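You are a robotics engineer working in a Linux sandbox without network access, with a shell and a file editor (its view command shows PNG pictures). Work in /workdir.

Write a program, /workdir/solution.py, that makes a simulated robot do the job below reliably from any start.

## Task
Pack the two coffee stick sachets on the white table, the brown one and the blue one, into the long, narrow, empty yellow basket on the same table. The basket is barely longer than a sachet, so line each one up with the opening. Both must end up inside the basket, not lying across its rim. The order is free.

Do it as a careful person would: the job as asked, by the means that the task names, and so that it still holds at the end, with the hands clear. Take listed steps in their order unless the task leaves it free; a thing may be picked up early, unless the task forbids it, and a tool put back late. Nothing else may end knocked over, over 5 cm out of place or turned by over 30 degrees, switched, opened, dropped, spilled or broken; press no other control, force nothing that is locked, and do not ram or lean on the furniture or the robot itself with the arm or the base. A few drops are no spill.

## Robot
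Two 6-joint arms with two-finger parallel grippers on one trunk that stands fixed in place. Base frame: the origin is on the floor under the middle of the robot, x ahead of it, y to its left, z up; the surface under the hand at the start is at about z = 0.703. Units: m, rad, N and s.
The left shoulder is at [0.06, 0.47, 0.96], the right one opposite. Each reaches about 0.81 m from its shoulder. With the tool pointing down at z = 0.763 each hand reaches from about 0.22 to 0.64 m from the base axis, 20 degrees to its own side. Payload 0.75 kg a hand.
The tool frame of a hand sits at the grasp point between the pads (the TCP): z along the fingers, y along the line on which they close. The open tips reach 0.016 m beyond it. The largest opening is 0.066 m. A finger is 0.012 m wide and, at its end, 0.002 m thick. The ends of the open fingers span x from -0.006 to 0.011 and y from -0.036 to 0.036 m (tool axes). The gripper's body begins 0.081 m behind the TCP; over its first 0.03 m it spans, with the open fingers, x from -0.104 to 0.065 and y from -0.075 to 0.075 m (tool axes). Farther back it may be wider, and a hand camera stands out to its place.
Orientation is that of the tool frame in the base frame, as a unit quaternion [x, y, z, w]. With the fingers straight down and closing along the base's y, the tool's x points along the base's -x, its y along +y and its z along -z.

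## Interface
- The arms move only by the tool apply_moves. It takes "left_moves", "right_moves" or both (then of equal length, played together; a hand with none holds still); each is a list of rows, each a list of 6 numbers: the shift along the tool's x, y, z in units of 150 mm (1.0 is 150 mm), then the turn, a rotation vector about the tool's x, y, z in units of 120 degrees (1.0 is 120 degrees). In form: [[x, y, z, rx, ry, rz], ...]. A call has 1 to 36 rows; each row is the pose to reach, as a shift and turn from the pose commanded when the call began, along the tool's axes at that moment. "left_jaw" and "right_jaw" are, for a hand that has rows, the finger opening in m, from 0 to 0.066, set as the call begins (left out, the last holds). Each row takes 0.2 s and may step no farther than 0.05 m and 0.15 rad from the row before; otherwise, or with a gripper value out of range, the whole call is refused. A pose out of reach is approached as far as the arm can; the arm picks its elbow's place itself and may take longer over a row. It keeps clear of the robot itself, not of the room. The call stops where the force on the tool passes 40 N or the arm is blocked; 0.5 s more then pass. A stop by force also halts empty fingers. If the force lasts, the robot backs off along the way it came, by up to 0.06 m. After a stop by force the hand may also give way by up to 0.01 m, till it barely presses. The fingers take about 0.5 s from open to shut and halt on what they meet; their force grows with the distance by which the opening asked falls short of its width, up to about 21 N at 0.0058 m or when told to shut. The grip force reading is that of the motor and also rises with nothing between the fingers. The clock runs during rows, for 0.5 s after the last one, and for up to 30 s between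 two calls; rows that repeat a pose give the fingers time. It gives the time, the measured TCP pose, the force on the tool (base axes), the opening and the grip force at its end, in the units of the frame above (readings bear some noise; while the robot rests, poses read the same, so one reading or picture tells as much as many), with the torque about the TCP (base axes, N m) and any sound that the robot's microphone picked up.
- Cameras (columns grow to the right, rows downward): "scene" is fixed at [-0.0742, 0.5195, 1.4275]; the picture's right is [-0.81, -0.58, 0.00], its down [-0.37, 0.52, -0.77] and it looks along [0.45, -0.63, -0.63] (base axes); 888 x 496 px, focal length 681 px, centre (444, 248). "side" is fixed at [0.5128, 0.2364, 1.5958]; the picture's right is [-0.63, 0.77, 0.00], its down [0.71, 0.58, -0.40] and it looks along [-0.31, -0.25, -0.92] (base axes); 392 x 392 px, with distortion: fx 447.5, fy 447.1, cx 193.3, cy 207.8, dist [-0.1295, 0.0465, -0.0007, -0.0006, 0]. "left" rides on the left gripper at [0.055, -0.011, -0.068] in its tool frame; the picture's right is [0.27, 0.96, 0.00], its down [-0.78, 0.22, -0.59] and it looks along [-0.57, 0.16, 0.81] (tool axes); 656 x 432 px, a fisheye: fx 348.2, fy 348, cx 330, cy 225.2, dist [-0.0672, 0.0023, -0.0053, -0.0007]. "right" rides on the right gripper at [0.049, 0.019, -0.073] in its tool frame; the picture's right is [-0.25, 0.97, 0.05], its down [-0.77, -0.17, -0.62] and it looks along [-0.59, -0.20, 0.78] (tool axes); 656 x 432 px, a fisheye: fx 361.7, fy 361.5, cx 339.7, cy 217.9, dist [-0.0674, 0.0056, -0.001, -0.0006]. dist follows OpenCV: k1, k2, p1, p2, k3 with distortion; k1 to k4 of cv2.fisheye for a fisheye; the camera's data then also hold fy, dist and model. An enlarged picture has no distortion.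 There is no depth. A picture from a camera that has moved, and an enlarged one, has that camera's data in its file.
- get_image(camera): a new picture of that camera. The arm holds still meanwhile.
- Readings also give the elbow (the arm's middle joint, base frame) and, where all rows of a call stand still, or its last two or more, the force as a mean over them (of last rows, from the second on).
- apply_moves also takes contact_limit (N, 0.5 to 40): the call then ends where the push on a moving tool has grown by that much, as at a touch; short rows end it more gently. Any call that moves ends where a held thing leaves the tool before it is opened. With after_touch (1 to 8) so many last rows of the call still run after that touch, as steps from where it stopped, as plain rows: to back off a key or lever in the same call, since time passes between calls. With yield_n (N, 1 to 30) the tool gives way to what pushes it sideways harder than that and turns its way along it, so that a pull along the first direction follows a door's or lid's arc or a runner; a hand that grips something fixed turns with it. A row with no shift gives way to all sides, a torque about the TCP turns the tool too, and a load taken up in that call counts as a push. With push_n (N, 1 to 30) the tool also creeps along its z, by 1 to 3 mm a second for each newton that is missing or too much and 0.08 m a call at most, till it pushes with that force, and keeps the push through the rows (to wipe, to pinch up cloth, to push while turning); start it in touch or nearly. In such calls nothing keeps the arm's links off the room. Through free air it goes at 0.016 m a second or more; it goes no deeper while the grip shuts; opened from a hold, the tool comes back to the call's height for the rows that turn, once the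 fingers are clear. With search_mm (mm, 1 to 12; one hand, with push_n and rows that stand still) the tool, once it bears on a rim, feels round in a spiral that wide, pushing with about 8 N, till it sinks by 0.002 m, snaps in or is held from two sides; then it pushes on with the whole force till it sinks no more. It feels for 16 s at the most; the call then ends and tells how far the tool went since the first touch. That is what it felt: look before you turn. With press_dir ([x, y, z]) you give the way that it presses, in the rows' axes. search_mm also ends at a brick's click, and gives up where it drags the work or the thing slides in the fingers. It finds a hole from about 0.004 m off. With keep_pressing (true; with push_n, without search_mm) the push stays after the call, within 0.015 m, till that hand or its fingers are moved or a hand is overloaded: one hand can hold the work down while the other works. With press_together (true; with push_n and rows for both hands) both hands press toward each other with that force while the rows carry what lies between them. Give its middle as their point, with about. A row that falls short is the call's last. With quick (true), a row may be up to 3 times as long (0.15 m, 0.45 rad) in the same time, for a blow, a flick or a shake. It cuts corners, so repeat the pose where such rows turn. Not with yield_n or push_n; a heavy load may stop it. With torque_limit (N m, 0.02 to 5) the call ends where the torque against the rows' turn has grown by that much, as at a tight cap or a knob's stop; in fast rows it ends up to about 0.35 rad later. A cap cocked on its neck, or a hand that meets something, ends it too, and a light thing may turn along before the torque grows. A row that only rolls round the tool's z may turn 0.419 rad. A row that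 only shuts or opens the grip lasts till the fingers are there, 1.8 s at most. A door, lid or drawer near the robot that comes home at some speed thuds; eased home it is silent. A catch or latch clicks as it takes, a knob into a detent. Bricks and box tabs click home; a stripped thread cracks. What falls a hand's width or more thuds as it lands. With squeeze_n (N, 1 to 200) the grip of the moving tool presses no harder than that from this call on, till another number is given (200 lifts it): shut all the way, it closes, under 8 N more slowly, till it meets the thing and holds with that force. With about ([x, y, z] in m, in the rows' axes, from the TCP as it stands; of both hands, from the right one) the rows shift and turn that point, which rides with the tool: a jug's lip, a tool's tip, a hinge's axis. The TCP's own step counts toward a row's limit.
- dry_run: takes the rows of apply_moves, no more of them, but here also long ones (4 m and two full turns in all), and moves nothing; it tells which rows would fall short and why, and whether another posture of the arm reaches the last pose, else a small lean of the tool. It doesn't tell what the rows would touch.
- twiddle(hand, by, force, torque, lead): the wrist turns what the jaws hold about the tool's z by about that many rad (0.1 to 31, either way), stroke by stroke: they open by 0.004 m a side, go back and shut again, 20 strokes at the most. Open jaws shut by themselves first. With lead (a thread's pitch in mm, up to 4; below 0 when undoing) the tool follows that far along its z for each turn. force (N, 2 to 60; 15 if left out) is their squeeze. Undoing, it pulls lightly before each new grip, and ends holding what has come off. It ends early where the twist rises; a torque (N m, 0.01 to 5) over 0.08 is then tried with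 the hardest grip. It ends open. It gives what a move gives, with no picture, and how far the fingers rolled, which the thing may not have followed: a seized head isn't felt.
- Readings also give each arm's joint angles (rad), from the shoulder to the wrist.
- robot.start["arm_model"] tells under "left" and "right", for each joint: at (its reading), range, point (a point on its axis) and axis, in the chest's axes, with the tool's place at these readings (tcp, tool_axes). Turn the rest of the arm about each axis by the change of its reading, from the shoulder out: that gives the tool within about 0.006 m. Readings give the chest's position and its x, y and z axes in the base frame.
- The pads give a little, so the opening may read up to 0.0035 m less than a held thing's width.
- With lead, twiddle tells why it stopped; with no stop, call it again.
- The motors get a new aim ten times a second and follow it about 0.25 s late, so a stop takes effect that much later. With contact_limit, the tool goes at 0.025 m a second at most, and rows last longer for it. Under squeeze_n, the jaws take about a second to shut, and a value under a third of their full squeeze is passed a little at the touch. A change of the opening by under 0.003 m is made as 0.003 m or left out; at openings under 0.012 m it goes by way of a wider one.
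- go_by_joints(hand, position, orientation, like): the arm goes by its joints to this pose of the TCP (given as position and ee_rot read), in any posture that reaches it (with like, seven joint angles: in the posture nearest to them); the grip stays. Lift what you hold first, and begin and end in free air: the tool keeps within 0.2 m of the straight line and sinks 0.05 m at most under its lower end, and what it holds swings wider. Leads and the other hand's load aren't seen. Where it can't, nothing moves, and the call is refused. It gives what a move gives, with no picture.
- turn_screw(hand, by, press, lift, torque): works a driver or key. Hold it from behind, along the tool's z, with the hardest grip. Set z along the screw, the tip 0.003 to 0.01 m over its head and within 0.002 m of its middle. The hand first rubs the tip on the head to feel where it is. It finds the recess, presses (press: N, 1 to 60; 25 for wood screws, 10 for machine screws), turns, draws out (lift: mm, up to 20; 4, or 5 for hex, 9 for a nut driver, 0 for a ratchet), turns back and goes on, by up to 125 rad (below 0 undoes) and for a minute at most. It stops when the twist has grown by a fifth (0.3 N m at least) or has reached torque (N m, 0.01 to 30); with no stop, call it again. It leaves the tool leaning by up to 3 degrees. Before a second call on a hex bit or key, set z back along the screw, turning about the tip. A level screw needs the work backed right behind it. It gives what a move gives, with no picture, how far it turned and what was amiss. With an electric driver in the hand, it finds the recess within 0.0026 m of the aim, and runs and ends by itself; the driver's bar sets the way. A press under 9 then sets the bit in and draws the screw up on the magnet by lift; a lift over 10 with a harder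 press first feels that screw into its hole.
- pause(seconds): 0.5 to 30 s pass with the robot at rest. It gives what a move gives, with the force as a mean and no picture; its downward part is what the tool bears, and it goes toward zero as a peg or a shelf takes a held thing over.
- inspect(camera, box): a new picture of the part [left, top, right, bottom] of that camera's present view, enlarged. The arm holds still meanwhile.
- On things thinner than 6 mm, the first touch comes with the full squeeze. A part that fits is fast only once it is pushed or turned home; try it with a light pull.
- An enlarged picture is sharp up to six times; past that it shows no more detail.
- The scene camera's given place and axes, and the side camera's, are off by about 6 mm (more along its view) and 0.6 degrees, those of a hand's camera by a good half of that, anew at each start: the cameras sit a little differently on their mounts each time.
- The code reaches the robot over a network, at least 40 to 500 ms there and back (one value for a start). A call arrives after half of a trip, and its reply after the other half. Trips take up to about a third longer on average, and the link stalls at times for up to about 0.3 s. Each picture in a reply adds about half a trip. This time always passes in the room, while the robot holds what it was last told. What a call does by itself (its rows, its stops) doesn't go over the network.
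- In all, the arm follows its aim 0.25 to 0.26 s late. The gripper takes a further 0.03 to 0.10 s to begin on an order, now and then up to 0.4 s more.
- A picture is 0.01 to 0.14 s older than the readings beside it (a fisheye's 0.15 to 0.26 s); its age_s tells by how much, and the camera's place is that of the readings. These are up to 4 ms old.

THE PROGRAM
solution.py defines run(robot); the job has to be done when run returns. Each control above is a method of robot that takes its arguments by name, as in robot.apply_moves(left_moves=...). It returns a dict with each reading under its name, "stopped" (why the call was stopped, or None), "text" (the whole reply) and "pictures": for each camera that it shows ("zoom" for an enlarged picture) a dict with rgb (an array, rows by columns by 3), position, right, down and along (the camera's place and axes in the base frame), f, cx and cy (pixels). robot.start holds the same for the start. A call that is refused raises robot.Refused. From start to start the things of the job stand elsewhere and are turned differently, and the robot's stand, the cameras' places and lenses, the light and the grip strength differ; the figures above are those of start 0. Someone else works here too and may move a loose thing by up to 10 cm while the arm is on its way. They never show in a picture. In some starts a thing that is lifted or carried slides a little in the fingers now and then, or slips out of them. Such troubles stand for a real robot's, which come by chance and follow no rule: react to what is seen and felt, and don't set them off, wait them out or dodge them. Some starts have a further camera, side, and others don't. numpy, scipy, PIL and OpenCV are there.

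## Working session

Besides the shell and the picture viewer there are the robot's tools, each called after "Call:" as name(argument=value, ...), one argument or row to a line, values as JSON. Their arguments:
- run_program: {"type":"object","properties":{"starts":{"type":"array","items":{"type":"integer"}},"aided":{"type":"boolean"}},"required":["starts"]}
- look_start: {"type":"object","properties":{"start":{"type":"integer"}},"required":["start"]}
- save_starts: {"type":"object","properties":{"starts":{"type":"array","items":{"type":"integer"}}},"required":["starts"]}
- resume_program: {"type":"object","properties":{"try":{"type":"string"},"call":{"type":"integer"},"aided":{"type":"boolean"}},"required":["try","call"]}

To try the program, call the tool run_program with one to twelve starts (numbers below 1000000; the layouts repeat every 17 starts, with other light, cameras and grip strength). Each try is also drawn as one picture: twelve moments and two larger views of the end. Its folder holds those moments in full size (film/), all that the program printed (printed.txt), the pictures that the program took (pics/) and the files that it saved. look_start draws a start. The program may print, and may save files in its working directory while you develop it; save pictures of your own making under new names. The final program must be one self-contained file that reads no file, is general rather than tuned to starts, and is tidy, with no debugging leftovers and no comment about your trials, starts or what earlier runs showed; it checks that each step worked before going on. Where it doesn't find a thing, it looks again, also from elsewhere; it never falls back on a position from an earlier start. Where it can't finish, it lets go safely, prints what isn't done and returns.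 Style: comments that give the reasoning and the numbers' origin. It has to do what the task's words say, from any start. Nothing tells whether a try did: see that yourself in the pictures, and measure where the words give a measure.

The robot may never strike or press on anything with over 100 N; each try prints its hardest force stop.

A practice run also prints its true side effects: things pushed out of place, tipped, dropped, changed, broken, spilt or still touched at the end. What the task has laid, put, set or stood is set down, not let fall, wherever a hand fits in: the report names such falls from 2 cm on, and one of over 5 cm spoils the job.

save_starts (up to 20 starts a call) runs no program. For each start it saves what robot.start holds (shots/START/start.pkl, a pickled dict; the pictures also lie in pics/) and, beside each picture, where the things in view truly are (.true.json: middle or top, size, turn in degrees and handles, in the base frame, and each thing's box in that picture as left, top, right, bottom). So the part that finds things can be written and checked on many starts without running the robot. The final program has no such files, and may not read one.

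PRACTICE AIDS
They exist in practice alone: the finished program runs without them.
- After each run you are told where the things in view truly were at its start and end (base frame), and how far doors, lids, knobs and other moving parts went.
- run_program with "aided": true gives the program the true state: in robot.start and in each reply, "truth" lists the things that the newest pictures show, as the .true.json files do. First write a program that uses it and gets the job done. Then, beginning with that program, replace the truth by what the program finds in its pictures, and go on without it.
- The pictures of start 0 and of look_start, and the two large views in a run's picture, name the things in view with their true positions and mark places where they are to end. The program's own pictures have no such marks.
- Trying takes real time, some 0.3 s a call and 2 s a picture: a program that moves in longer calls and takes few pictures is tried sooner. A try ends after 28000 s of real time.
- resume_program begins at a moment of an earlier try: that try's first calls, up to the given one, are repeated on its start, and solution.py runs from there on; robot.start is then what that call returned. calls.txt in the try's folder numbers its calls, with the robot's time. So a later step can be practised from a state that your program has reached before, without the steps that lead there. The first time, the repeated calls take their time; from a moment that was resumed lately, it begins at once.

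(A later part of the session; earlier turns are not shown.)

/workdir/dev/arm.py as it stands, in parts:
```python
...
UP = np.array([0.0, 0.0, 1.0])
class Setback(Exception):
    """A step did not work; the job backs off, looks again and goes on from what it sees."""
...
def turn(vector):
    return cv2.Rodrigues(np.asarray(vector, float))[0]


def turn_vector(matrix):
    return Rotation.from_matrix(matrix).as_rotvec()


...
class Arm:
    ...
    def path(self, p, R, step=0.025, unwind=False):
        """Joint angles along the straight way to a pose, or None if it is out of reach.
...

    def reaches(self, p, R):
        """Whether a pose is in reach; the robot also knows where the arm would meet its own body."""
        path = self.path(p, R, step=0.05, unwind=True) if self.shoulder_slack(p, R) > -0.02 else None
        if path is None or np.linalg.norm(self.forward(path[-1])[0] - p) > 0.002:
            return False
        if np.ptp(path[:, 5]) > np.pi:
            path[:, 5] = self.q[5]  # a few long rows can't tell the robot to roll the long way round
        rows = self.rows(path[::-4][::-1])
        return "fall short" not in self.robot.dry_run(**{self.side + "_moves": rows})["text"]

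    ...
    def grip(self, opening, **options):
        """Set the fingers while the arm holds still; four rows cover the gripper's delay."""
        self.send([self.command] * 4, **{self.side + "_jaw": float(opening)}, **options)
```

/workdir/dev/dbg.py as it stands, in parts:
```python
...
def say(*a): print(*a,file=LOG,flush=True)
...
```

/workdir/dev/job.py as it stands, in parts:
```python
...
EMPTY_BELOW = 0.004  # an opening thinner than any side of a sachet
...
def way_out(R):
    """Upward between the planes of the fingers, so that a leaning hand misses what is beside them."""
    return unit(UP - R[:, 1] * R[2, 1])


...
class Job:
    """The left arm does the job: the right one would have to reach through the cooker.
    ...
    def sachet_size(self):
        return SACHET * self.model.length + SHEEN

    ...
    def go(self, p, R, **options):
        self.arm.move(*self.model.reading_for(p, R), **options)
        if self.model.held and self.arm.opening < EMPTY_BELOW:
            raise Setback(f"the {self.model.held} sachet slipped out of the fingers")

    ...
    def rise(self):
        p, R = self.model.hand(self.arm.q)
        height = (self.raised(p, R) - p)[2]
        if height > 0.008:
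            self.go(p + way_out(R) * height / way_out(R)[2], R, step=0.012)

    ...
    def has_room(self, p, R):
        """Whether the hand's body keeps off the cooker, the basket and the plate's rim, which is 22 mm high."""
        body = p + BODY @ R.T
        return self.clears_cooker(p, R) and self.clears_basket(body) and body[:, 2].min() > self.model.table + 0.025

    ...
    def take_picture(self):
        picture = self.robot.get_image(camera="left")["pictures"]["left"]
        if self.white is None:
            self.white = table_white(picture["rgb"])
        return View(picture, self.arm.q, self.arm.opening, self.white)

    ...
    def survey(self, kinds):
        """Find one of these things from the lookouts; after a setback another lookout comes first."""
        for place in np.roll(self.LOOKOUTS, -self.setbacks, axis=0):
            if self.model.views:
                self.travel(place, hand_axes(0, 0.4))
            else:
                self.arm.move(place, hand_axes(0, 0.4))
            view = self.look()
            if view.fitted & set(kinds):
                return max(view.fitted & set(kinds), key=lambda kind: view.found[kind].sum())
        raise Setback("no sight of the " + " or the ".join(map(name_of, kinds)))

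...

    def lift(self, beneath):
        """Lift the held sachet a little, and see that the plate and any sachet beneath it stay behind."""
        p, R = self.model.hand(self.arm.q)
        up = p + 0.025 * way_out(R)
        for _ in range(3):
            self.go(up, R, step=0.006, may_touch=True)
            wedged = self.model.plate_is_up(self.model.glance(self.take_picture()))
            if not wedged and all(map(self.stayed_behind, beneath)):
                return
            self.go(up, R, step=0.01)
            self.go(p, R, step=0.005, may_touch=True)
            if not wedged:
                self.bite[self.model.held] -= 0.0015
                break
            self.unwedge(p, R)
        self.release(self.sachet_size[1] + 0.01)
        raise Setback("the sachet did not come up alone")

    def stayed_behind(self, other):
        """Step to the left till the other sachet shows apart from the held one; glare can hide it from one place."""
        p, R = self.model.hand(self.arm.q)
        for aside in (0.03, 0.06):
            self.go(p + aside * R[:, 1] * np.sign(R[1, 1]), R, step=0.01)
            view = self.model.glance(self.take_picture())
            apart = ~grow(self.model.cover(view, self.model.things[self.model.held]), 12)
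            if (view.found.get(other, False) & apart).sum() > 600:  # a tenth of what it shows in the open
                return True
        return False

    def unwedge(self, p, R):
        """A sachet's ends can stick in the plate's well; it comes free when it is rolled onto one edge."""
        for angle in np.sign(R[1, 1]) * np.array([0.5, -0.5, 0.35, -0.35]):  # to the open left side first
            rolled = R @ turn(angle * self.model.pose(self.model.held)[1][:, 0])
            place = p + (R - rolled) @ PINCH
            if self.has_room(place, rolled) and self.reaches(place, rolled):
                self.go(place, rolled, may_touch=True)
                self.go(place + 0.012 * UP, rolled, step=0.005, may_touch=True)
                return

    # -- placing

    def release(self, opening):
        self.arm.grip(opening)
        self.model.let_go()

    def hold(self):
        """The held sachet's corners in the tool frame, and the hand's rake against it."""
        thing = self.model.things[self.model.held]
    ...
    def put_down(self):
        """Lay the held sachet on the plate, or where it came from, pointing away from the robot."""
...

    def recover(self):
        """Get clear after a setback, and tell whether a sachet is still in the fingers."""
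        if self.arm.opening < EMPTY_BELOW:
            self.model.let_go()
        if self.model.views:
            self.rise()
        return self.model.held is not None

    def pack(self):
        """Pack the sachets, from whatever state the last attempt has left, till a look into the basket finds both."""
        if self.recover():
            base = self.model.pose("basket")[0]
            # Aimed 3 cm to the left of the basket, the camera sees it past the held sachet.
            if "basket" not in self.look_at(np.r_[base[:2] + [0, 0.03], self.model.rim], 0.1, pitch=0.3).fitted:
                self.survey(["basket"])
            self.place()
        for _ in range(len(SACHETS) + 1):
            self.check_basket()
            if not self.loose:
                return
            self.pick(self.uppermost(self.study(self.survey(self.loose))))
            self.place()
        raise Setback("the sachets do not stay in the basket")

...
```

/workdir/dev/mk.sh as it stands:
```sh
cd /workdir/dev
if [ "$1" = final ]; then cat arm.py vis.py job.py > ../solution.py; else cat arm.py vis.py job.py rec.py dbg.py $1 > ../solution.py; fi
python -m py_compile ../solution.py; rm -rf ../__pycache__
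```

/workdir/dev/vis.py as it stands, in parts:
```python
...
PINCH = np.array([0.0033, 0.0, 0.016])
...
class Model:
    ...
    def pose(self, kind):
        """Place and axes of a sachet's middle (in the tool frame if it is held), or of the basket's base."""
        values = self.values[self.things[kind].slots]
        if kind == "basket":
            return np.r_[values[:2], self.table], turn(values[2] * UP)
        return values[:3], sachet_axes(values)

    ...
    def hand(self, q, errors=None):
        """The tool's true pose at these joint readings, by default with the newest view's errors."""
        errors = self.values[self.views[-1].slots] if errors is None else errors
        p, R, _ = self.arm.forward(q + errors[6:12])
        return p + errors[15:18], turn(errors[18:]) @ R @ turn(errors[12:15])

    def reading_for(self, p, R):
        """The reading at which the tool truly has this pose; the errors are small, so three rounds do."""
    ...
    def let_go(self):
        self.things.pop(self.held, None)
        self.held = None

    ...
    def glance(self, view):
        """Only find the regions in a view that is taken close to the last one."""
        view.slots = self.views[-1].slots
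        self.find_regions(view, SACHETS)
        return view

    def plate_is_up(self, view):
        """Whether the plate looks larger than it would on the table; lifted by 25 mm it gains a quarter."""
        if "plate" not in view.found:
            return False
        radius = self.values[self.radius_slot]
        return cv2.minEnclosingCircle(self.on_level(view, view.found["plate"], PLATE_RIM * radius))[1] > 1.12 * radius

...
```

Call:
run_program(
  starts=[200,201,202,203,204,205,206,207,208],
)

```text
start 200: the program ran to its end; ended at 165 s after 116 calls; force stops 0; side effects: none; picture: runs/024_start200/film.png
truly, at the start (base frame, m): coffee stick middle [0.362, 0.243, 0.713], turned -110.0 degrees; yellow basket middle [0.405, 0.071, 0.719], turned 1.0 degrees; coffee stick middle [0.361, 0.244, 0.706], turned -96.0 degrees; green noodle cooker cook key middle [0.433, -0.074, 0.95], slid to -0.0 (shut 0.0, open 0.003); green noodle cooker water key middle [0.438, -0.128, 0.95], slid to -0.0 (shut 0.0, open 0.003); green noodle cooker stop key middle [0.444, -0.183, 0.95], slid to -0.0 (shut 0.0, open 0.003); green noodle cooker middle [0.458, -0.126, 0.819], turned -84.0 degrees; blue plate middle [0.361, 0.237, 0.7], turned 174.0 degrees; green noodle cooker tank middle [0.603, -0.112, 0.838], turned -84.0 degrees; bowl lid carton middle [0.658, 0.208, 1.1], turned -174.0 degrees; blackout curtain middle [0.325, 0.716, 1.217], its own corners [[0.762, 0.757, 0.039], [-0.08, 0.675, 0.035], [-0.117, 0.671, 2.4], [0.726, 0.757, 2.407]], 1% lying open; bag with spare napkins middle [0.61, 0.196, 1.306]; napkin box middle [0.668, 0.209, 0.844], turned -174.0 degrees
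truly, at the end (base frame, m): coffee stick middle [0.405, 0.07, 0.698], turned -89.0 degrees; yellow basket middle [0.406, 0.07, 0.719], turned 1.0 degrees; coffee stick middle [0.406, 0.07, 0.705], turned -89.0 degrees; blue plate middle [0.361, 0.237, 0.7], turned 173.0 degrees; green noodle cooker stop key middle [0.444, -0.183, 0.95], slid to -0.0 (shut 0.0, open 0.003); green noodle cooker water key middle [0.438, -0.128, 0.95], slid to -0.0 (shut 0.0, open 0.003); green noodle cooker cook key middle [0.433, -0.074, 0.95], slid to -0.0 (shut 0.0, open 0.003); bowl lid carton middle [0.658, 0.208, 1.1], turned -174.0 degrees; kettle switch middle [0.494, -0.408, 0.964], turned to 0.0 degrees (shut 0.0, open 14.0); napkin box middle [0.668, 0.209, 0.844], turned -174.0 degrees; black tea box middle [0.468, -0.495, 0.94], turned -174.0 degrees; kettle lid middle [0.588, -0.373, 1.096], turned to -0.0 degrees (shut 0.0, open 82.0); electric kettle middle [0.567, -0.381, 1.017], turned -159.0 degrees; green noodle cooker middle [0.458, -0.126, 0.819], turned -84.0 degrees; bag with spare napkins middle [0.61, 0.196, 1.306]; kettle base middle [0.591, -0.372, 0.938], turned -159.0 degrees
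truly, parts that move: green noodle cooker cook key slides from 0 (shut) to 3 (open) mm: -0 at the start, -0 to -0 on the way, -0 at the end; green noodle cooker water key slides from 0 (shut) to 3 (open) mm: -0 at the start, -0 to -0 on the way, -0 at the end; green noodle cooker stop key slides from 0 (shut) to 3 (open) mm: -0 at the start, -0 to -0 on the way, -0 at the end; kettle switch turns from 0 (shut) to 14 (open) degrees: 0 at the start, 0 to 0 on the way, 0 at the end; kettle lid turns from 0 (shut) to 82 (open) degrees: -0 at the start, -0 to -0 on the way, -0 at the end
Both sachets lie in the basket.

start 201: the program ran to its end; ended at 130 s after 113 calls; force stops 0; side effects: none; picture: runs/024_start201/film.png
truly, at the start (base frame, m): coffee stick middle [0.348, 0.2, 0.715], turned -92.0 degrees; yellow basket middle [0.368, 0.028, 0.724], turned -174.0 degrees; coffee stick middle [0.349, 0.215, 0.709], turned -43.0 degrees; green noodle cooker cook key middle [0.373, -0.1, 0.955], slid to -0.0 (shut 0.0, open 0.003); green noodle cooker water key middle [0.374, -0.155, 0.955], slid to -0.0 (shut 0.0, open 0.003); green noodle cooker stop key middle [0.374, -0.21, 0.955], slid to -0.0 (shut 0.0, open 0.003); green noodle cooker middle [0.394, -0.155, 0.823], turned -90.0 degrees; blue plate middle [0.348, 0.207, 0.705], turned -170.0 degrees; green noodle cooker tank middle [0.54, -0.154, 0.842], turned -90.0 degrees; bowl lid carton middle [0.625, 0.158, 1.095], turned -180.0 degrees; napkin box middle [0.635, 0.158, 0.848], turned -180.0 degrees; bag with spare napkins middle [0.585, 0.152, 1.292]; paper cup carton middle [0.687, -0.161, 0.947], turned -90.0 degrees
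truly, at the end (base frame, m): coffee stick middle [0.37, 0.012, 0.703], turned -85.0 degrees; yellow basket middle [0.367, 0.03, 0.724], turned -175.0 degrees; coffee stick middle [0.368, 0.036, 0.703], turned -87.0 degrees; green noodle cooker stop key middle [0.374, -0.21, 0.955], slid to -0.0 (shut 0.0, open 0.003); green noodle cooker water key middle [0.374, -0.155, 0.955], slid to -0.0 (shut 0.0, open 0.003); green noodle cooker cook key middle [0.373, -0.1, 0.955], slid to -0.0 (shut 0.0, open 0.003); blue plate middle [0.348, 0.207, 0.705], turned -170.0 degrees; kettle switch middle [0.401, -0.439, 0.969], turned to 0.0 degrees (shut 0.0, open 14.0); bowl lid carton middle [0.625, 0.158, 1.095], turned -180.0 degrees; kettle lid middle [0.499, -0.413, 1.1], turned to -0.0 degrees (shut 0.0, open 82.0); electric kettle middle [0.477, -0.419, 1.022], turned -165.0 degrees; black tea box middle [0.367, -0.522, 0.946], turned 0.0 degrees; napkin box middle [0.635, 0.158, 0.848], turned -180.0 degrees; green noodle cooker middle [0.394, -0.155, 0.823], turned -90.0 degrees; kettle base middle [0.502, -0.412, 0.942], turned -165.0 degrees; bag with spare napkins middle [0.585, 0.152, 1.292]
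truly, parts that move: green noodle cooker cook key slides from 0 (shut) to 3 (open) mm: -0 at the start, -0 to -0 on the way, -0 at the end; green noodle cooker water key slides from 0 (shut) to 3 (open) mm: -0 at the start, -0 to -0 on the way, -0 at the end; green noodle cooker stop key slides from 0 (shut) to 3 (open) mm: -0 at the start, -0 to -0 on the way, -0 at the end; kettle switch turns from 0 (shut) to 14 (open) degrees: 0 at the start, 0 to 0 on the way, 0 at the end; kettle lid turns from 0 (shut) to 82 (open) degrees: -0 at the start, -0 to -0 on the way, -0 at the end
Both sachets lie in the basket.

start 202: the program ran to its end; ended at 394 s after 260 calls; force stops 0; side effects: none; picture: runs/024_start202/film.png
truly, at the start (base frame, m): coffee stick middle [0.438, 0.096, 0.717], turned -101.0 degrees; yellow basket middle [0.505, -0.058, 0.73], turned -166.0 degrees; coffee stick middle [0.442, 0.117, 0.712], turned -101.0 degrees; green noodle cooker cook key middle [0.457, -0.177, 0.962], slid to -0.0 (shut 0.0, open 0.003); green noodle cooker water key middle [0.457, -0.232, 0.962], slid to -0.0 (shut 0.0, open 0.003); green noodle cooker stop key middle [0.457, -0.287, 0.962], slid to -0.0 (shut 0.0, open 0.003); green noodle cooker middle [0.477, -0.232, 0.831], turned -90.0 degrees; green noodle cooker tank middle [0.623, -0.232, 0.85], turned -90.0 degrees; blue plate middle [0.441, 0.115, 0.713], turned 169.0 degrees; bowl lid carton middle [0.711, 0.081, 1.075], turned 180.0 degrees; napkin box middle [0.72, 0.081, 0.839], turned 180.0 degrees; kettle switch middle [0.484, -0.516, 0.976], turned to 0.0 degrees (shut 0.0, open 14.0); electric kettle middle [0.559, -0.496, 1.029], turned -165.0 degrees; paper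 cup carton middle [0.77, -0.239, 0.967], turned -90.0 degrees; kettle base middle [0.584, -0.489, 0.95], turned -165.0 degrees; bag with spare napkins middle [0.67, 0.074, 1.277]
truly, at the end (base frame, m): coffee stick middle [0.516, -0.097, 0.71], turned -88.0 degrees; yellow basket middle [0.515, -0.09, 0.73], turned 180.0 degrees; coffee stick middle [0.497, 0.037, 0.713], turned -91.0 degrees; green noodle cooker water key middle [0.457, -0.232, 0.962], slid to -0.0 (shut 0.0, open 0.003); green noodle cooker stop key middle [0.457, -0.287, 0.962], slid to -0.0 (shut 0.0, open 0.003); green noodle cooker cook key middle [0.457, -0.177, 0.962], slid to -0.0 (shut 0.0, open 0.003); blue plate middle [0.496, 0.038, 0.713], turned 178.0 degrees; green noodle cooker middle [0.477, -0.232, 0.831], turned -90.0 degrees; kettle switch middle [0.484, -0.516, 0.976], turned to 0.0 degrees (shut 0.0, open 14.0); bowl lid carton middle [0.711, 0.081, 1.075], turned 180.0 degrees; napkin box middle [0.72, 0.081, 0.839], turned 180.0 degrees; electric kettle middle [0.559, -0.496, 1.029], turned -165.0 degrees
truly, parts that move: green noodle cooker cook key slides from 0 (shut) to 3 (open) mm: -0 at the start, -0 to -0 on the way, -0 at the end; green noodle cooker water key slides from 0 (shut) to 3 (open) mm: -0 at the start, -0 to -0 on the way, -0 at the end; green noodle cooker stop key slides from 0 (shut) to 3 (open) mm: -0 at the start, -0 to -0 on the way, -0 at the end; kettle switch turns from 0 (shut) to 14 (open) degrees: 0 at the start, 0 to 0 on the way, 0 at the end
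Setback: a pose is out of the arm's reach.
Setback: no clear sight of the basket.
Setback: no clear sight of the basket.
Setback: held like this, the sachet can't be got into the basket.
Setback: the basket is out of the arm's reach.
Setback: the basket is out of the arm's reach.
Setback: the basket is out of the arm's reach.
Setback: the basket is out of the arm's reach.
Setback: the basket is out of the arm's reach.
Setback: the basket is out of the arm's reach.
Setback: the basket is out of the arm's reach.
Setback: the basket is out of the arm's reach.
Setback: the basket is out of the arm's reach.
Setback: the basket is out of the arm's reach.
Setback: the basket is out of the arm's reach.
Not in the basket: the blue sachet.

start 203: the program ran to its end; ended at 144 s after 112 calls; force stops 0; side effects: none; picture: runs/024_start203/film.png
truly, at the start (base frame, m): coffee stick middle [0.366, 0.181, 0.728], turned 87.0 degrees; yellow basket middle [0.471, 0.022, 0.734], turned 20.0 degrees; coffee stick middle [0.375, 0.167, 0.722], turned -18.0 degrees; green noodle cooker cook key middle [0.428, -0.103, 0.965], slid to -0.0 (shut 0.0, open 0.003); green noodle cooker water key middle [0.434, -0.157, 0.965], slid to -0.0 (shut 0.0, open 0.003); green noodle cooker stop key middle [0.439, -0.212, 0.965], slid to -0.0 (shut 0.0, open 0.003); green noodle cooker middle [0.454, -0.155, 0.834], turned -84.0 degrees; green noodle cooker tank middle [0.599, -0.141, 0.853], turned -84.0 degrees; bowl lid carton middle [0.653, 0.179, 1.089], turned -174.0 degrees; blue plate middle [0.367, 0.175, 0.715], turned 178.0 degrees; napkin box middle [0.663, 0.18, 0.849], turned -174.0 degrees; blackout curtain middle [0.321, 0.687, 1.232], its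 own corners [[0.758, 0.728, 0.054], [-0.084, 0.646, 0.05], [-0.121, 0.642, 2.415], [0.722, 0.728, 2.422]], 1% lying open; paper cup carton middle [0.746, -0.133, 0.941], turned -84.0 degrees; kettle switch middle [0.489, -0.438, 0.979], turned to 0.0 degrees (shut 0.0, open 14.0); bag with spare napkins middle [0.615, 0.169, 1.289]; electric kettle middle [0.562, -0.41, 1.032], turned -159.0 degrees
truly, at the end (base frame, m): coffee stick middle [0.474, 0.01, 0.713], turned 105.0 degrees; yellow basket middle [0.468, 0.025, 0.734], turned 20.0 degrees; coffee stick middle [0.472, 0.014, 0.721], turned -68.0 degrees; green noodle cooker stop key middle [0.439, -0.212, 0.965], slid to -0.0 (shut 0.0, open 0.003); green noodle cooker water key middle [0.434, -0.157, 0.965], slid to -0.0 (shut 0.0, open 0.003); blue plate middle [0.367, 0.175, 0.715], turned 178.0 degrees; green noodle cooker cook key middle [0.428, -0.103, 0.965], slid to -0.0 (shut 0.0, open 0.003); bowl lid carton middle [0.653, 0.179, 1.089], turned -174.0 degrees; kettle switch middle [0.489, -0.438, 0.979], turned to 0.0 degrees (shut 0.0, open 14.0); napkin box middle [0.663, 0.18, 0.849], turned -174.0 degrees; black tea box middle [0.463, -0.524, 0.956], turned -174.0 degrees; green noodle cooker middle [0.454, -0.155, 0.834], turned -84.0 degrees; electric kettle middle [0.562, -0.41, 1.032], turned -159.0 degrees; kettle lid middle [0.583, -0.403, 1.111], turned to -0.0 degrees (shut 0.0, open 82.0); bag with spare napkins middle [0.615, 0.169, 1.289]; kettle base middle [0.586, -0.401, 0.953], turned -159.0 degrees
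truly, parts that move: green noodle cooker cook key slides from 0 (shut) to 3 (open) mm: -0 at the start, -0 to -0 on the way, -0 at the end; green noodle cooker water key slides from 0 (shut) to 3 (open) mm: -0 at the start, -0 to -0 on the way, -0 at the end; green noodle cooker stop key slides from 0 (shut) to 3 (open) mm: -0 at the start, -0 to -0 on the way, -0 at the end; kettle switch turns from 0 (shut) to 14 (open) degrees: 0 at the start, 0 to 0 on the way, 0 at the end; kettle lid turns from 0 (shut) to 82 (open) degrees: -0 at the start, -0 to -0 on the way, -0 at the end
Both sachets lie in the basket.

start 204: the program ran to its end; ended at 135 s after 113 calls; force stops 0; side effects: none; picture: runs/024_start204/film.png
truly, at the start (base frame, m): coffee stick middle [0.383, 0.123, 0.721], turned -80.0 degrees; yellow basket middle [0.366, -0.005, 0.731], turned -25.0 degrees; coffee stick middle [0.386, 0.151, 0.717], turned 148.0 degrees; green noodle cooker cook key middle [0.406, -0.132, 0.963], slid to -0.0 (shut 0.0, open 0.003); green noodle cooker water key middle [0.407, -0.187, 0.963], slid to -0.0 (shut 0.0, open 0.003); green noodle cooker stop key middle [0.408, -0.242, 0.963], slid to -0.0 (shut 0.0, open 0.003); bowl lid carton middle [0.654, 0.13, 1.075], turned -179.0 degrees; blue plate middle [0.388, 0.141, 0.712], turned -161.0 degrees; napkin box middle [0.664, 0.13, 0.843], turned -179.0 degrees; green noodle cooker middle [0.427, -0.187, 0.831], turned -89.0 degrees; bag with spare napkins middle [0.615, 0.123, 1.273]; green noodle cooker tank middle [0.573, -0.184, 0.85], turned -89.0 degrees; bulk barley tea box middle [0.38, 0.408, 0.562], turned -81.0 degrees
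truly, at the end (base frame, m): coffee stick middle [0.364, -0.005, 0.71], turned -115.0 degrees; yellow basket middle [0.365, -0.004, 0.731], turned -25.0 degrees; coffee stick middle [0.365, -0.004, 0.718], turned 66.0 degrees; green noodle cooker stop key middle [0.408, -0.242, 0.963], slid to -0.0 (shut 0.0, open 0.003); green noodle cooker water key middle [0.407, -0.187, 0.963], slid to -0.0 (shut 0.0, open 0.003); green noodle cooker cook key middle [0.406, -0.132, 0.963], slid to -0.0 (shut 0.0, open 0.003); blue plate middle [0.388, 0.141, 0.712], turned -162.0 degrees; kettle switch middle [0.439, -0.471, 0.977], turned to 0.0 degrees (shut 0.0, open 14.0); bowl lid carton middle [0.654, 0.13, 1.075], turned -179.0 degrees; green noodle cooker middle [0.427, -0.187, 0.831], turned -89.0 degrees; napkin box middle [0.664, 0.13, 0.843], turned -179.0 degrees; electric kettle middle [0.515, -0.449, 1.03], turned -164.0 degrees; kettle lid middle [0.536, -0.444, 1.108], turned to -0.0 degrees (shut 0.0, open 82.0); black tea box middle [0.406, -0.555, 0.953], turned -179.0 degrees; kettle base middle [0.539, -0.442, 0.95], turned -164.0 degrees; bag with spare napkins middle [0.615, 0.123, 1.273]
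truly, parts that move: green noodle cooker cook key slides from 0 (shut) to 3 (open) mm: -0 at the start, -0 to -0 on the way, -0 at the end; green noodle cooker water key slides from 0 (shut) to 3 (open) mm: -0 at the start, -0 to -0 on the way, -0 at the end; green noodle cooker stop key slides from 0 (shut) to 3 (open) mm: -0 at the start, -0 to -0 on the way, -0 at the end; kettle switch turns from 0 (shut) to 14 (open) degrees: 0 at the start, 0 to 0 on the way, 0 at the end; kettle lid turns from 0 (shut) to 82 (open) degrees: -0 at the start, -0 to -0 on the way, -0 at the end
Both sachets lie in the basket.

start 205: the program ran to its end; ended at 136 s after 108 calls; force stops 0; side effects: none; picture: runs/024_start205/film.png
truly, at the start (base frame, m): coffee stick middle [0.42, 0.222, 0.721], turned 96.0 degrees; yellow basket middle [0.375, 0.01, 0.733], turned -171.0 degrees; coffee stick middle [0.427, 0.168, 0.721], turned 96.0 degrees; green noodle cooker cook key middle [0.476, -0.097, 0.961], slid to -0.0 (shut 0.0, open 0.003); green noodle cooker water key middle [0.482, -0.152, 0.961], slid to -0.0 (shut 0.0, open 0.003); green noodle cooker stop key middle [0.488, -0.207, 0.961], slid to -0.0 (shut 0.0, open 0.003); green noodle cooker middle [0.502, -0.15, 0.829], turned -84.0 degrees; bowl lid carton middle [0.7, 0.186, 1.073], turned -174.0 degrees; blue plate middle [0.424, 0.195, 0.711], turned -174.0 degrees; napkin box middle [0.709, 0.187, 0.837], turned -174.0 degrees; bag with spare napkins middle [0.661, 0.175, 1.277]; green noodle cooker tank middle [0.647, -0.134, 0.849], turned -84.0 degrees; blackout curtain middle [0.363, 0.691, 1.227], its own corners [[0.8, 0.736, 0.05], [-0.041, 0.647, 0.045], [-0.079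, 0.643, 2.411], [0.763, 0.735, 2.417]], 1% lying open
truly, at the end (base frame, m): coffee stick middle [0.376, -0.01, 0.709], turned 100.0 degrees; yellow basket middle [0.371, 0.011, 0.733], turned -172.0 degrees; coffee stick middle [0.373, -0.006, 0.718], turned 98.0 degrees; blue plate middle [0.424, 0.195, 0.711], turned -173.0 degrees; green noodle cooker stop key middle [0.488, -0.207, 0.961], slid to -0.0 (shut 0.0, open 0.003); green noodle cooker water key middle [0.482, -0.152, 0.961], slid to -0.0 (shut 0.0, open 0.003); green noodle cooker cook key middle [0.476, -0.097, 0.961], slid to -0.0 (shut 0.0, open 0.003); bowl lid carton middle [0.7, 0.186, 1.073], turned -174.0 degrees; kettle switch middle [0.539, -0.432, 0.975], turned to 0.0 degrees (shut 0.0, open 14.0); napkin box middle [0.709, 0.187, 0.837], turned -174.0 degrees; green noodle cooker middle [0.502, -0.15, 0.829], turned -84.0 degrees; black tea box middle [0.52, -0.53, 0.95], turned -160.0 degrees
truly, parts that move: green noodle cooker cook key slides from 0 (shut) to 3 (open) mm: -0 at the start, -0 to -0 on the way, -0 at the end; green noodle cooker water key slides from 0 (shut) to 3 (open) mm: -0 at the start, -0 to -0 on the way, -0 at the end; green noodle cooker stop key slides from 0 (shut) to 3 (open) mm: -0 at the start, -0 to -0 on the way, -0 at the end; kettle switch turns from 0 (shut) to 14 (open) degrees: 0 at the start, 0 to 0 on the way, 0 at the end
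Both sachets lie in the basket.

start 206: the program ran to its end; ended at 165 s after 111 calls; force stops 0; side effects: none; picture: runs/024_start206/film.png
truly, at the start (base frame, m): coffee stick middle [0.394, 0.073, 0.72], turned 93.0 degrees; yellow basket middle [0.402, -0.048, 0.732], turned -177.0 degrees; coffee stick middle [0.393, 0.127, 0.72], turned 93.0 degrees; green noodle cooker cook key middle [0.389, -0.179, 0.96], slid to -0.0 (shut 0.0, open 0.003); green noodle cooker water key middle [0.384, -0.234, 0.96], slid to -0.0 (shut 0.0, open 0.003); green noodle cooker stop key middle [0.38, -0.289, 0.96], slid to -0.0 (shut 0.0, open 0.003); green noodle cooker middle [0.404, -0.235, 0.829], turned -95.0 degrees; green noodle cooker tank middle [0.55, -0.247, 0.848], turned -95.0 degrees; blue plate middle [0.394, 0.1, 0.71], turned -177.0 degrees; bowl lid carton middle [0.662, 0.057, 1.1], turned 175.0 degrees; napkin box middle [0.672, 0.056, 0.853], turned 175.0 degrees; blackout curtain middle [0.427, 0.617, 1.227], its own corners [[0.865, 0.578, 0.049], [0.022, 0.65, 0.045], [-0.016, 0.653, 2.41], [0.828, 0.584, 2.417]], 1% lying open; paper cup carton middle [0.696, -0.267, 0.965], turned -95.0 degrees; kettle switch middle [0.388, -0.519, 0.974], turned to 0.0 degrees (shut 0.0, open 14.0); electric kettle middle [0.465, -0.505, 1.027], turned -170.0 degrees; kettle lid middle [0.487, -0.502, 1.106], turned to -0.0 degrees (shut 0.0, open 82.0)
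truly, at the end (base frame, m): coffee stick middle [0.399, -0.069, 0.709], turned 90.0 degrees; yellow basket middle [0.397, -0.047, 0.732], turned -178.0 degrees; coffee stick middle [0.398, -0.044, 0.716], turned 95.0 degrees; green noodle cooker stop key middle [0.38, -0.289, 0.96], slid to -0.0 (shut 0.0, open 0.003); green noodle cooker water key middle [0.384, -0.234, 0.96], slid to -0.0 (shut 0.0, open 0.003); green noodle cooker cook key middle [0.389, -0.179, 0.96], slid to -0.0 (shut 0.0, open 0.003); blue plate middle [0.394, 0.1, 0.71], turned -177.0 degrees; green noodle cooker middle [0.404, -0.235, 0.829], turned -95.0 degrees; kettle lid middle [0.487, -0.502, 1.106], turned to -0.0 degrees (shut 0.0, open 82.0); electric kettle middle [0.465, -0.505, 1.027], turned -170.0 degrees; bowl lid carton middle [0.662, 0.057, 1.1], turned 175.0 degrees; kettle base middle [0.49, -0.501, 0.948], turned -170.0 degrees; napkin box middle [0.672, 0.056, 0.853], turned 175.0 degrees; black tea box middle [0.365, -0.612, 0.95], turned 169.0 degrees; green noodle cooker tank middle [0.55, -0.247, 0.848], turned -95.0 degrees
truly, parts that move: green noodle cooker cook key slides from 0 (shut) to 3 (open) mm: -0 at the start, -0 to -0 on the way, -0 at the end; green noodle cooker water key slides from 0 (shut) to 3 (open) mm: -0 at the start, -0 to -0 on the way, -0 at the end; green noodle cooker stop key slides from 0 (shut) to 3 (open) mm: -0 at the start, -0 to -0 on the way, -0 at the end; kettle switch turns from 0 (shut) to 14 (open) degrees: 0 at the start, 0 to 0 on the way, 0 at the end; kettle lid turns from 0 (shut) to 82 (open) degrees: -0 at the start, -0 to -0 on the way, -0 at the end
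Both sachets lie in the basket.

start 207: the program ran to its end; ended at 134 s after 112 calls; force stops 0; side effects: none; picture: runs/024_start207/film.png
truly, at the start (base frame, m): coffee stick middle [0.392, 0.131, 0.713], turned 74.0 degrees; yellow basket middle [0.399, -0.049, 0.725], turned 178.0 degrees; coffee stick middle [0.382, 0.089, 0.712], turned 79.0 degrees; green noodle cooker cook key middle [0.391, -0.161, 0.953], slid to -0.0 (shut 0.0, open 0.003); green noodle cooker water key middle [0.387, -0.216, 0.953], slid to -0.0 (shut 0.0, open 0.003); green noodle cooker stop key middle [0.383, -0.271, 0.953], slid to -0.0 (shut 0.0, open 0.003); green noodle cooker middle [0.407, -0.217, 0.821], turned -94.0 degrees; green noodle cooker tank middle [0.553, -0.227, 0.84], turned -94.0 degrees; blue plate middle [0.383, 0.105, 0.703], turned 164.0 degrees; bowl lid carton middle [0.662, 0.078, 1.088], turned 176.0 degrees; paper cup carton middle [0.699, -0.245, 0.957], turned -94.0 degrees; kettle switch middle [0.394, -0.501, 0.967], turned to 0.0 degrees (shut 0.0, open 14.0); electric kettle middle [0.471, -0.486, 1.02], turned -169.0 degrees; kettle base middle [0.496, -0.482, 0.94], turned -169.0 degrees; bag with spare napkins middle [0.621, 0.074, 1.294]; napkin box middle [0.671, 0.078, 0.839], turned 176.0 degrees
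truly, at the end (base frame, m): coffee stick middle [0.398, -0.07, 0.701], turned 85.0 degrees; yellow basket middle [0.398, -0.048, 0.725], turned 177.0 degrees; coffee stick middle [0.397, -0.062, 0.71], turned 86.0 degrees; green noodle cooker stop key middle [0.383, -0.271, 0.953], slid to -0.0 (shut 0.0, open 0.003); green noodle cooker water key middle [0.387, -0.216, 0.953], slid to -0.0 (shut 0.0, open 0.003); green noodle cooker cook key middle [0.391, -0.161, 0.953], slid to -0.0 (shut 0.0, open 0.003); blue plate middle [0.383, 0.105, 0.703], turned 164.0 degrees; kettle switch middle [0.394, -0.501, 0.967], turned to 0.0 degrees (shut 0.0, open 14.0); green noodle cooker middle [0.407, -0.217, 0.821], turned -94.0 degrees; bowl lid carton middle [0.662, 0.078, 1.088], turned 176.0 degrees; kettle lid middle [0.493, -0.483, 1.098], turned to -0.0 degrees (shut 0.0, open 82.0); electric kettle middle [0.471, -0.486, 1.02], turned -169.0 degrees; napkin box middle [0.671, 0.078, 0.839], turned 176.0 degrees; kettle base middle [0.496, -0.482, 0.94], turned -169.0 degrees; black tea box middle [0.362, -0.599, 0.944], turned -172.0 degrees; green noodle cooker tank middle [0.553, -0.227, 0.84], turned -94.0 degrees
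truly, parts that move: green noodle cooker cook key slides from 0 (shut) to 3 (open) mm: -0 at the start, -0 to -0 on the way, -0 at the end; green noodle cooker water key slides from 0 (shut) to 3 (open) mm: -0 at the start, -0 to -0 on the way, -0 at the end; green noodle cooker stop key slides from 0 (shut) to 3 (open) mm: -0 at the start, -0 to -0 on the way, -0 at the end; kettle switch turns from 0 (shut) to 14 (open) degrees: 0 at the start, 0 to 0 on the way, 0 at the end; kettle lid turns from 0 (shut) to 82 (open) degrees: -0 at the start, -0 to -0 on the way, -0 at the end
Both sachets lie in the basket.

start 208: the program ran to its end; ended at 130 s after 112 calls; force stops 0; side effects: none; picture: runs/024_start208/film.png
truly, at the start (base frame, m): coffee stick middle [0.351, 0.205, 0.731], turned -66.0 degrees; yellow basket middle [0.44, 0.058, 0.738], turned 12.0 degrees; coffee stick middle [0.344, 0.209, 0.723], turned 130.0 degrees; green noodle cooker cook key middle [0.405, -0.095, 0.966], slid to -0.0 (shut 0.0, open 0.003); green noodle cooker water key middle [0.409, -0.15, 0.966], slid to -0.0 (shut 0.0, open 0.003); green noodle cooker stop key middle [0.413, -0.205, 0.966], slid to -0.0 (shut 0.0, open 0.003); green noodle cooker middle [0.429, -0.148, 0.834], turned -86.0 degrees; green noodle cooker tank middle [0.574, -0.138, 0.853], turned -86.0 degrees; blue plate middle [0.346, 0.203, 0.717], turned -170.0 degrees; napkin box middle [0.648, 0.181, 0.852], turned -176.0 degrees; bowl lid carton middle [0.639, 0.18, 1.101], turned -176.0 degrees; paper cup carton middle [0.722, -0.135, 0.948], turned -86.0 degrees; blackout curtain middle [0.32, 0.697, 1.232], its own corners [[0.759, 0.726, 0.055], [-0.085,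 0.668, 0.05], [-0.123, 0.665, 2.416], [0.722, 0.726, 2.422]], 1% lying open; green noodle cooker cord middle [0.701, -0.002, 0.719]; kettle switch middle [0.456, -0.432, 0.98], turned to 0.0 degrees (shut 0.0, open 14.0); kettle base middle [0.554, -0.398, 0.953], turned -161.0 degrees
truly, at the end (base frame, m): coffee stick middle [0.441, 0.06, 0.714], turned -79.0 degrees; yellow basket middle [0.44, 0.058, 0.738], turned 12.0 degrees; coffee stick middle [0.441, 0.06, 0.723], turned 101.0 degrees; green noodle cooker stop key middle [0.413, -0.205, 0.966], slid to -0.0 (shut 0.0, open 0.003); green noodle cooker water key middle [0.409, -0.15, 0.966], slid to -0.0 (shut 0.0, open 0.003); blue plate middle [0.346, 0.204, 0.717], turned -170.0 degrees; green noodle cooker cook key middle [0.405, -0.095, 0.966], slid to -0.0 (shut 0.0, open 0.003); kettle switch middle [0.456, -0.432, 0.98], turned to 0.0 degrees (shut 0.0, open 14.0); bowl lid carton middle [0.639, 0.18, 1.101], turned -176.0 degrees; napkin box middle [0.648, 0.181, 0.852], turned -176.0 degrees; electric kettle middle [0.53, -0.406, 1.033], turned -161.0 degrees; kettle lid middle [0.551, -0.399, 1.111], turned to -0.0 degrees (shut 0.0, open 82.0); green noodle cooker middle [0.429, -0.148, 0.834], turned -86.0 degrees; black tea box middle [0.457, -0.53, 0.956], turned -135.0 degrees; kettle base middle [0.554, -0.398, 0.953], turned -161.0 degrees; bag with spare napkins middle [0.599, 0.171, 1.307]
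truly, parts that move: green noodle cooker cook key slides from 0 (shut) to 3 (open) mm: -0 at the start, -0 to -0 on the way, -0 at the end; green noodle cooker water key slides from 0 (shut) to 3 (open) mm: -0 at the start, -0 to -0 on the way, -0 at the end; green noodle cooker stop key slides from 0 (shut) to 3 (open) mm: -0 at the start, -0 to -0 on the way, -0 at the end; kettle switch turns from 0 (shut) to 14 (open) degrees: 0 at the start, 0 to 0 on the way, 0 at the end; kettle lid turns from 0 (shut) to 82 (open) degrees: -0 at the start, -0 to -0 on the way, -0 at the end
Both sachets lie in the basket.
```

View /workdir/runs/024_start202/film.png

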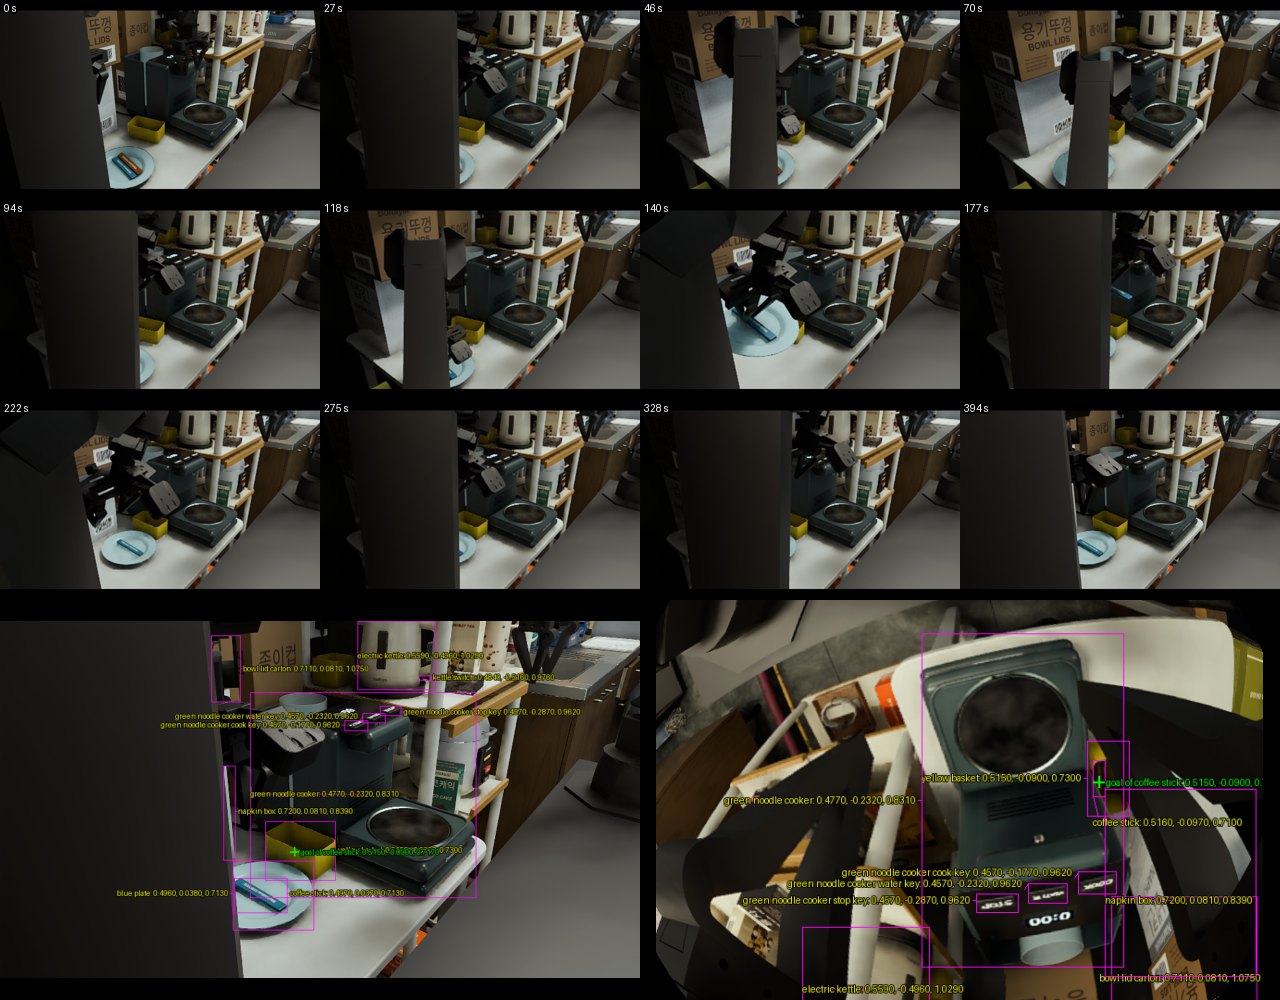

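```bash
cd /workdir && ls runs/024_start202/pics | grep -c png; ls runs/024_start202/pics | grep 'left.png' | tr '\n' ' '; sed -n '76,112p' runs/024_start202/calls.txt | cut -c1-110
```

```text
81
000_left.png 010_left.png 014_left.png 017_left.png 020_left.png 023_left.png 028_left.png 031_left.png 037_left.png 040_left.png 046_left.png 049_left.png 056_left.png 064_left.png 067_left.png 075_left.png 078_left.png 081_left.png 085_left.png 092_left.png 095_left.png 102_left.png 110_left.png 113_left.png 119_left.png 123_left.png 125_left.png 128_left.png 130_left.png 132_left.png 139_left.png 142_left.png 145_left.png 148_left.png 159_left.png 161_left.png 164_left.png 168_left.png 172_left.png 174_left.png 178_left.png 181_left.png 186_left.png 188_left.png 191_left.png 194_left.png 199_left.png 201_left.png 205_left.png 208_left.png 212_left.png 214_left.png 218_left.png 221_left.png 225_left.png 228_left.png 231_left.png 234_left.png 238_left.png 241_left.png 244_left.png 247_left.png 251_left.png 254_left.png 257_left.png 260_left.png 264_left.png 267_left.png 270_left.png 273_left.png 277_left.png 279_left.png 283_left.png 286_left.png 290_left.png 292_left.png 296_left.png 299_left.png 76 114.7 s apply_moves
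77 115.1 s get_image
78 117.6 s apply_moves
79 120.1 s apply_moves
80 122.3 s apply_moves
81 124.6 s apply_moves
82 125.0 s get_image
83 126.9 s apply_moves
84 129.2 s apply_moves
85 129.6 s dry_run
86 132.1 s apply_moves
87 132.4 s dry_run
88 135.2 s apply_moves
89 135.6 s get_image
90 140.0 s apply_moves
91 140.4 s get_image
92 141.3 s dry_run
93 141.7 s dry_run
94 142.1 s dry_run
95 142.5 s dry_run
96 146.8 s apply_moves
97 147.2 s get_image
98 148.0 s dry_run
99 150.2 s apply_moves
100 150.6 s get_image
101 154.2 s apply_moves
102 154.6 s get_image
103 156.9 s apply_moves
104 157.3 s get_image
105 159.8 s apply_moves
106 160.2 s get_image
107 162.9 s apply_moves
108 163.3 s get_image
109 164.2 s dry_run
110 164.6 s dry_run
111 165.0 s dry_run
112 165.4 s dry_run
```

```bash
cd /workdir && sed -n '66,92p' runs/024_start202/calls.txt | tr '\n' ';'; python - <<'E'
import cv2,numpy as np
ims=[cv2.resize(cv2.imread('/workdir/runs/024_start202/pics/%03d_left.png'%i),(437,288)) for i in (92,95,102,110,113,119)]
cv2.imwrite('/workdir/pics/m.png',np.vstack([np.hstack(ims[:3]),np.hstack(ims[3:])]))
E
```

```text
66 98.1 s get_image;67 99.0 s dry_run;68 101.1 s apply_moves;69 101.5 s get_image;70 102.5 s dry_run;71 104.4 s apply_moves;72 106.1 s apply_moves;73 110.0 s apply_moves;74 110.4 s get_image;75 113.2 s apply_moves;76 114.7 s apply_moves;77 115.1 s get_image;78 117.6 s apply_moves;79 120.1 s apply_moves;80 122.3 s apply_moves;81 124.6 s apply_moves;82 125.0 s get_image;83 126.9 s apply_moves;84 129.2 s apply_moves;85 129.6 s dry_run;86 132.1 s apply_moves;87 132.4 s dry_run;88 135.2 s apply_moves;89 135.6 s get_image;90 140.0 s apply_moves;91 140.4 s get_image;92 141.3 s dry_run;
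```

View /workdir/pics/m.png

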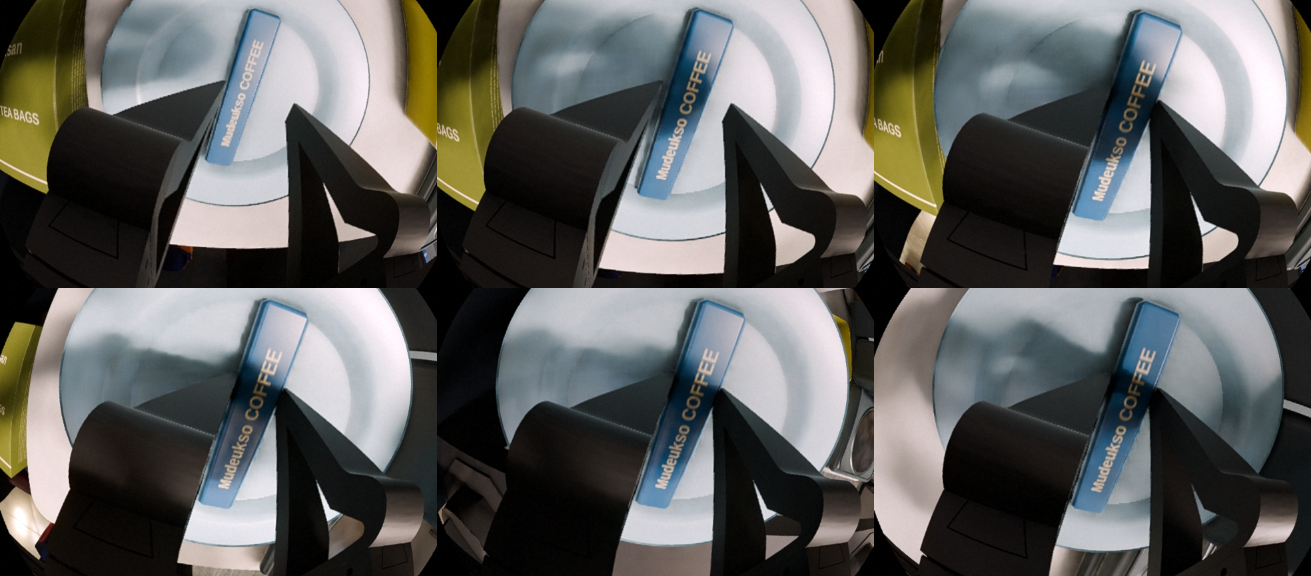

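```bash
cd /workdir && python - <<'E'
import sys; sys.path.insert(0,'dev'); from ed import sub
sub('job.py',('''    def lift(self, beneath):''','''    def stayed_behind'''),'''    def lift(self, beneath):
        """Lift the held sachet a little, and see that the plate and any sachet beneath it stay behind."""
        p, R = self.model.hand(self.arm.q)
        up, sides = p + 0.025 * way_out(R), [1, -1, 1]  # the open left side comes first
        try:
            while self.plate_follows(up, R):
                if not sides:
                    raise Setback(f"the {self.model.held} sachet sticks in the plate")
                self.unwedge(p, R, sides.pop())
            if not all(map(self.stayed_behind, beneath)):
                self.bite[self.model.held] -= 0.0015
                self.go(up, R, step=0.01)
                raise Setback("both sachets came up together")
        except Setback:
            # Whatever went wrong, a sachet is not carried off till it has been seen to come alone.
            if self.still_holds():
                self.go(p, R, step=0.005, may_touch=True)
                self.release(self.sachet_size[1] + 0.01)
            raise

    def plate_follows(self, p, R):
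        self.go(p, R, step=0.006, may_touch=True)
        return self.model.plate_is_up(self.model.glance(self.take_picture()))

''',('''    def unwedge(self, p, R):''','''    # -- placing'''),'''    def unwedge(self, p, R, side):
        """Set the plate back. A sachet whose ends stick in its well comes free when it is rolled onto one edge."""
        self.go(p, R, step=0.005, may_touch=True)
        for angle in np.arange(0.5, 0.2, -0.05):  # 0.5 rad lifts the other edge by 1 cm
            rolled = R @ turn(side * np.sign(R[1, 1]) * angle * self.model.pose(self.model.held)[1][:, 0])
            place = p + (R - rolled) @ PINCH
            if self.has_room(place, rolled) and self.reaches(place, rolled, unwind=False):
                self.go(place, rolled, may_touch=True)
                self.go(place + 0.012 * UP, rolled, step=0.005, may_touch=True)
                return

    def still_holds(self):
        if self.model.held:
            self.arm.grip(0.0)  # fingers that have just lost the sachet need a moment to shut
            if self.arm.opening < EMPTY_BELOW:
                self.model.let_go()
        return self.model.held is not None

''','''    def reaches(self, p, R):
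        return self.arm.reaches(*self.model.reading_for(p, R))
''','''    def reaches(self, p, R, **options):
        return self.arm.reaches(*self.model.reading_for(p, R), **options)
''',('''    def recover(self):''','''    def pack(self):'''),'',
'''        if self.recover():
            base =''','''        if self.model.views:
            self.rise()
        if self.still_holds():
            base =''',
'''        if self.recover():
            self.put_down()''','''        if self.still_holds():
            self.put_down()''')
sub('arm.py','''    def reaches(self, p, R):''','''    def reaches(self, p, R, unwind=True):''','''self.path(p, R, step=0.05, unwind=True) if''','''self.path(p, R, 0.05, unwind) if''')
E
cat > dev/x.py <<'E'

_uw=Job.unwedge
def uw(j,p,R,side):
    g=Job.go
    def go2(j,P,Q,**k): say('   ROLL %.2f'%np.linalg.norm(turn_vector(Q@R.T))); g(j,P,Q,**k)
    Job.go=go2
    try: _uw(j,p,R,side)
    finally: Job.go=g
Job.unwedge=uw
E
sh dev/mk.sh x.py
```

```text
(no output)
```

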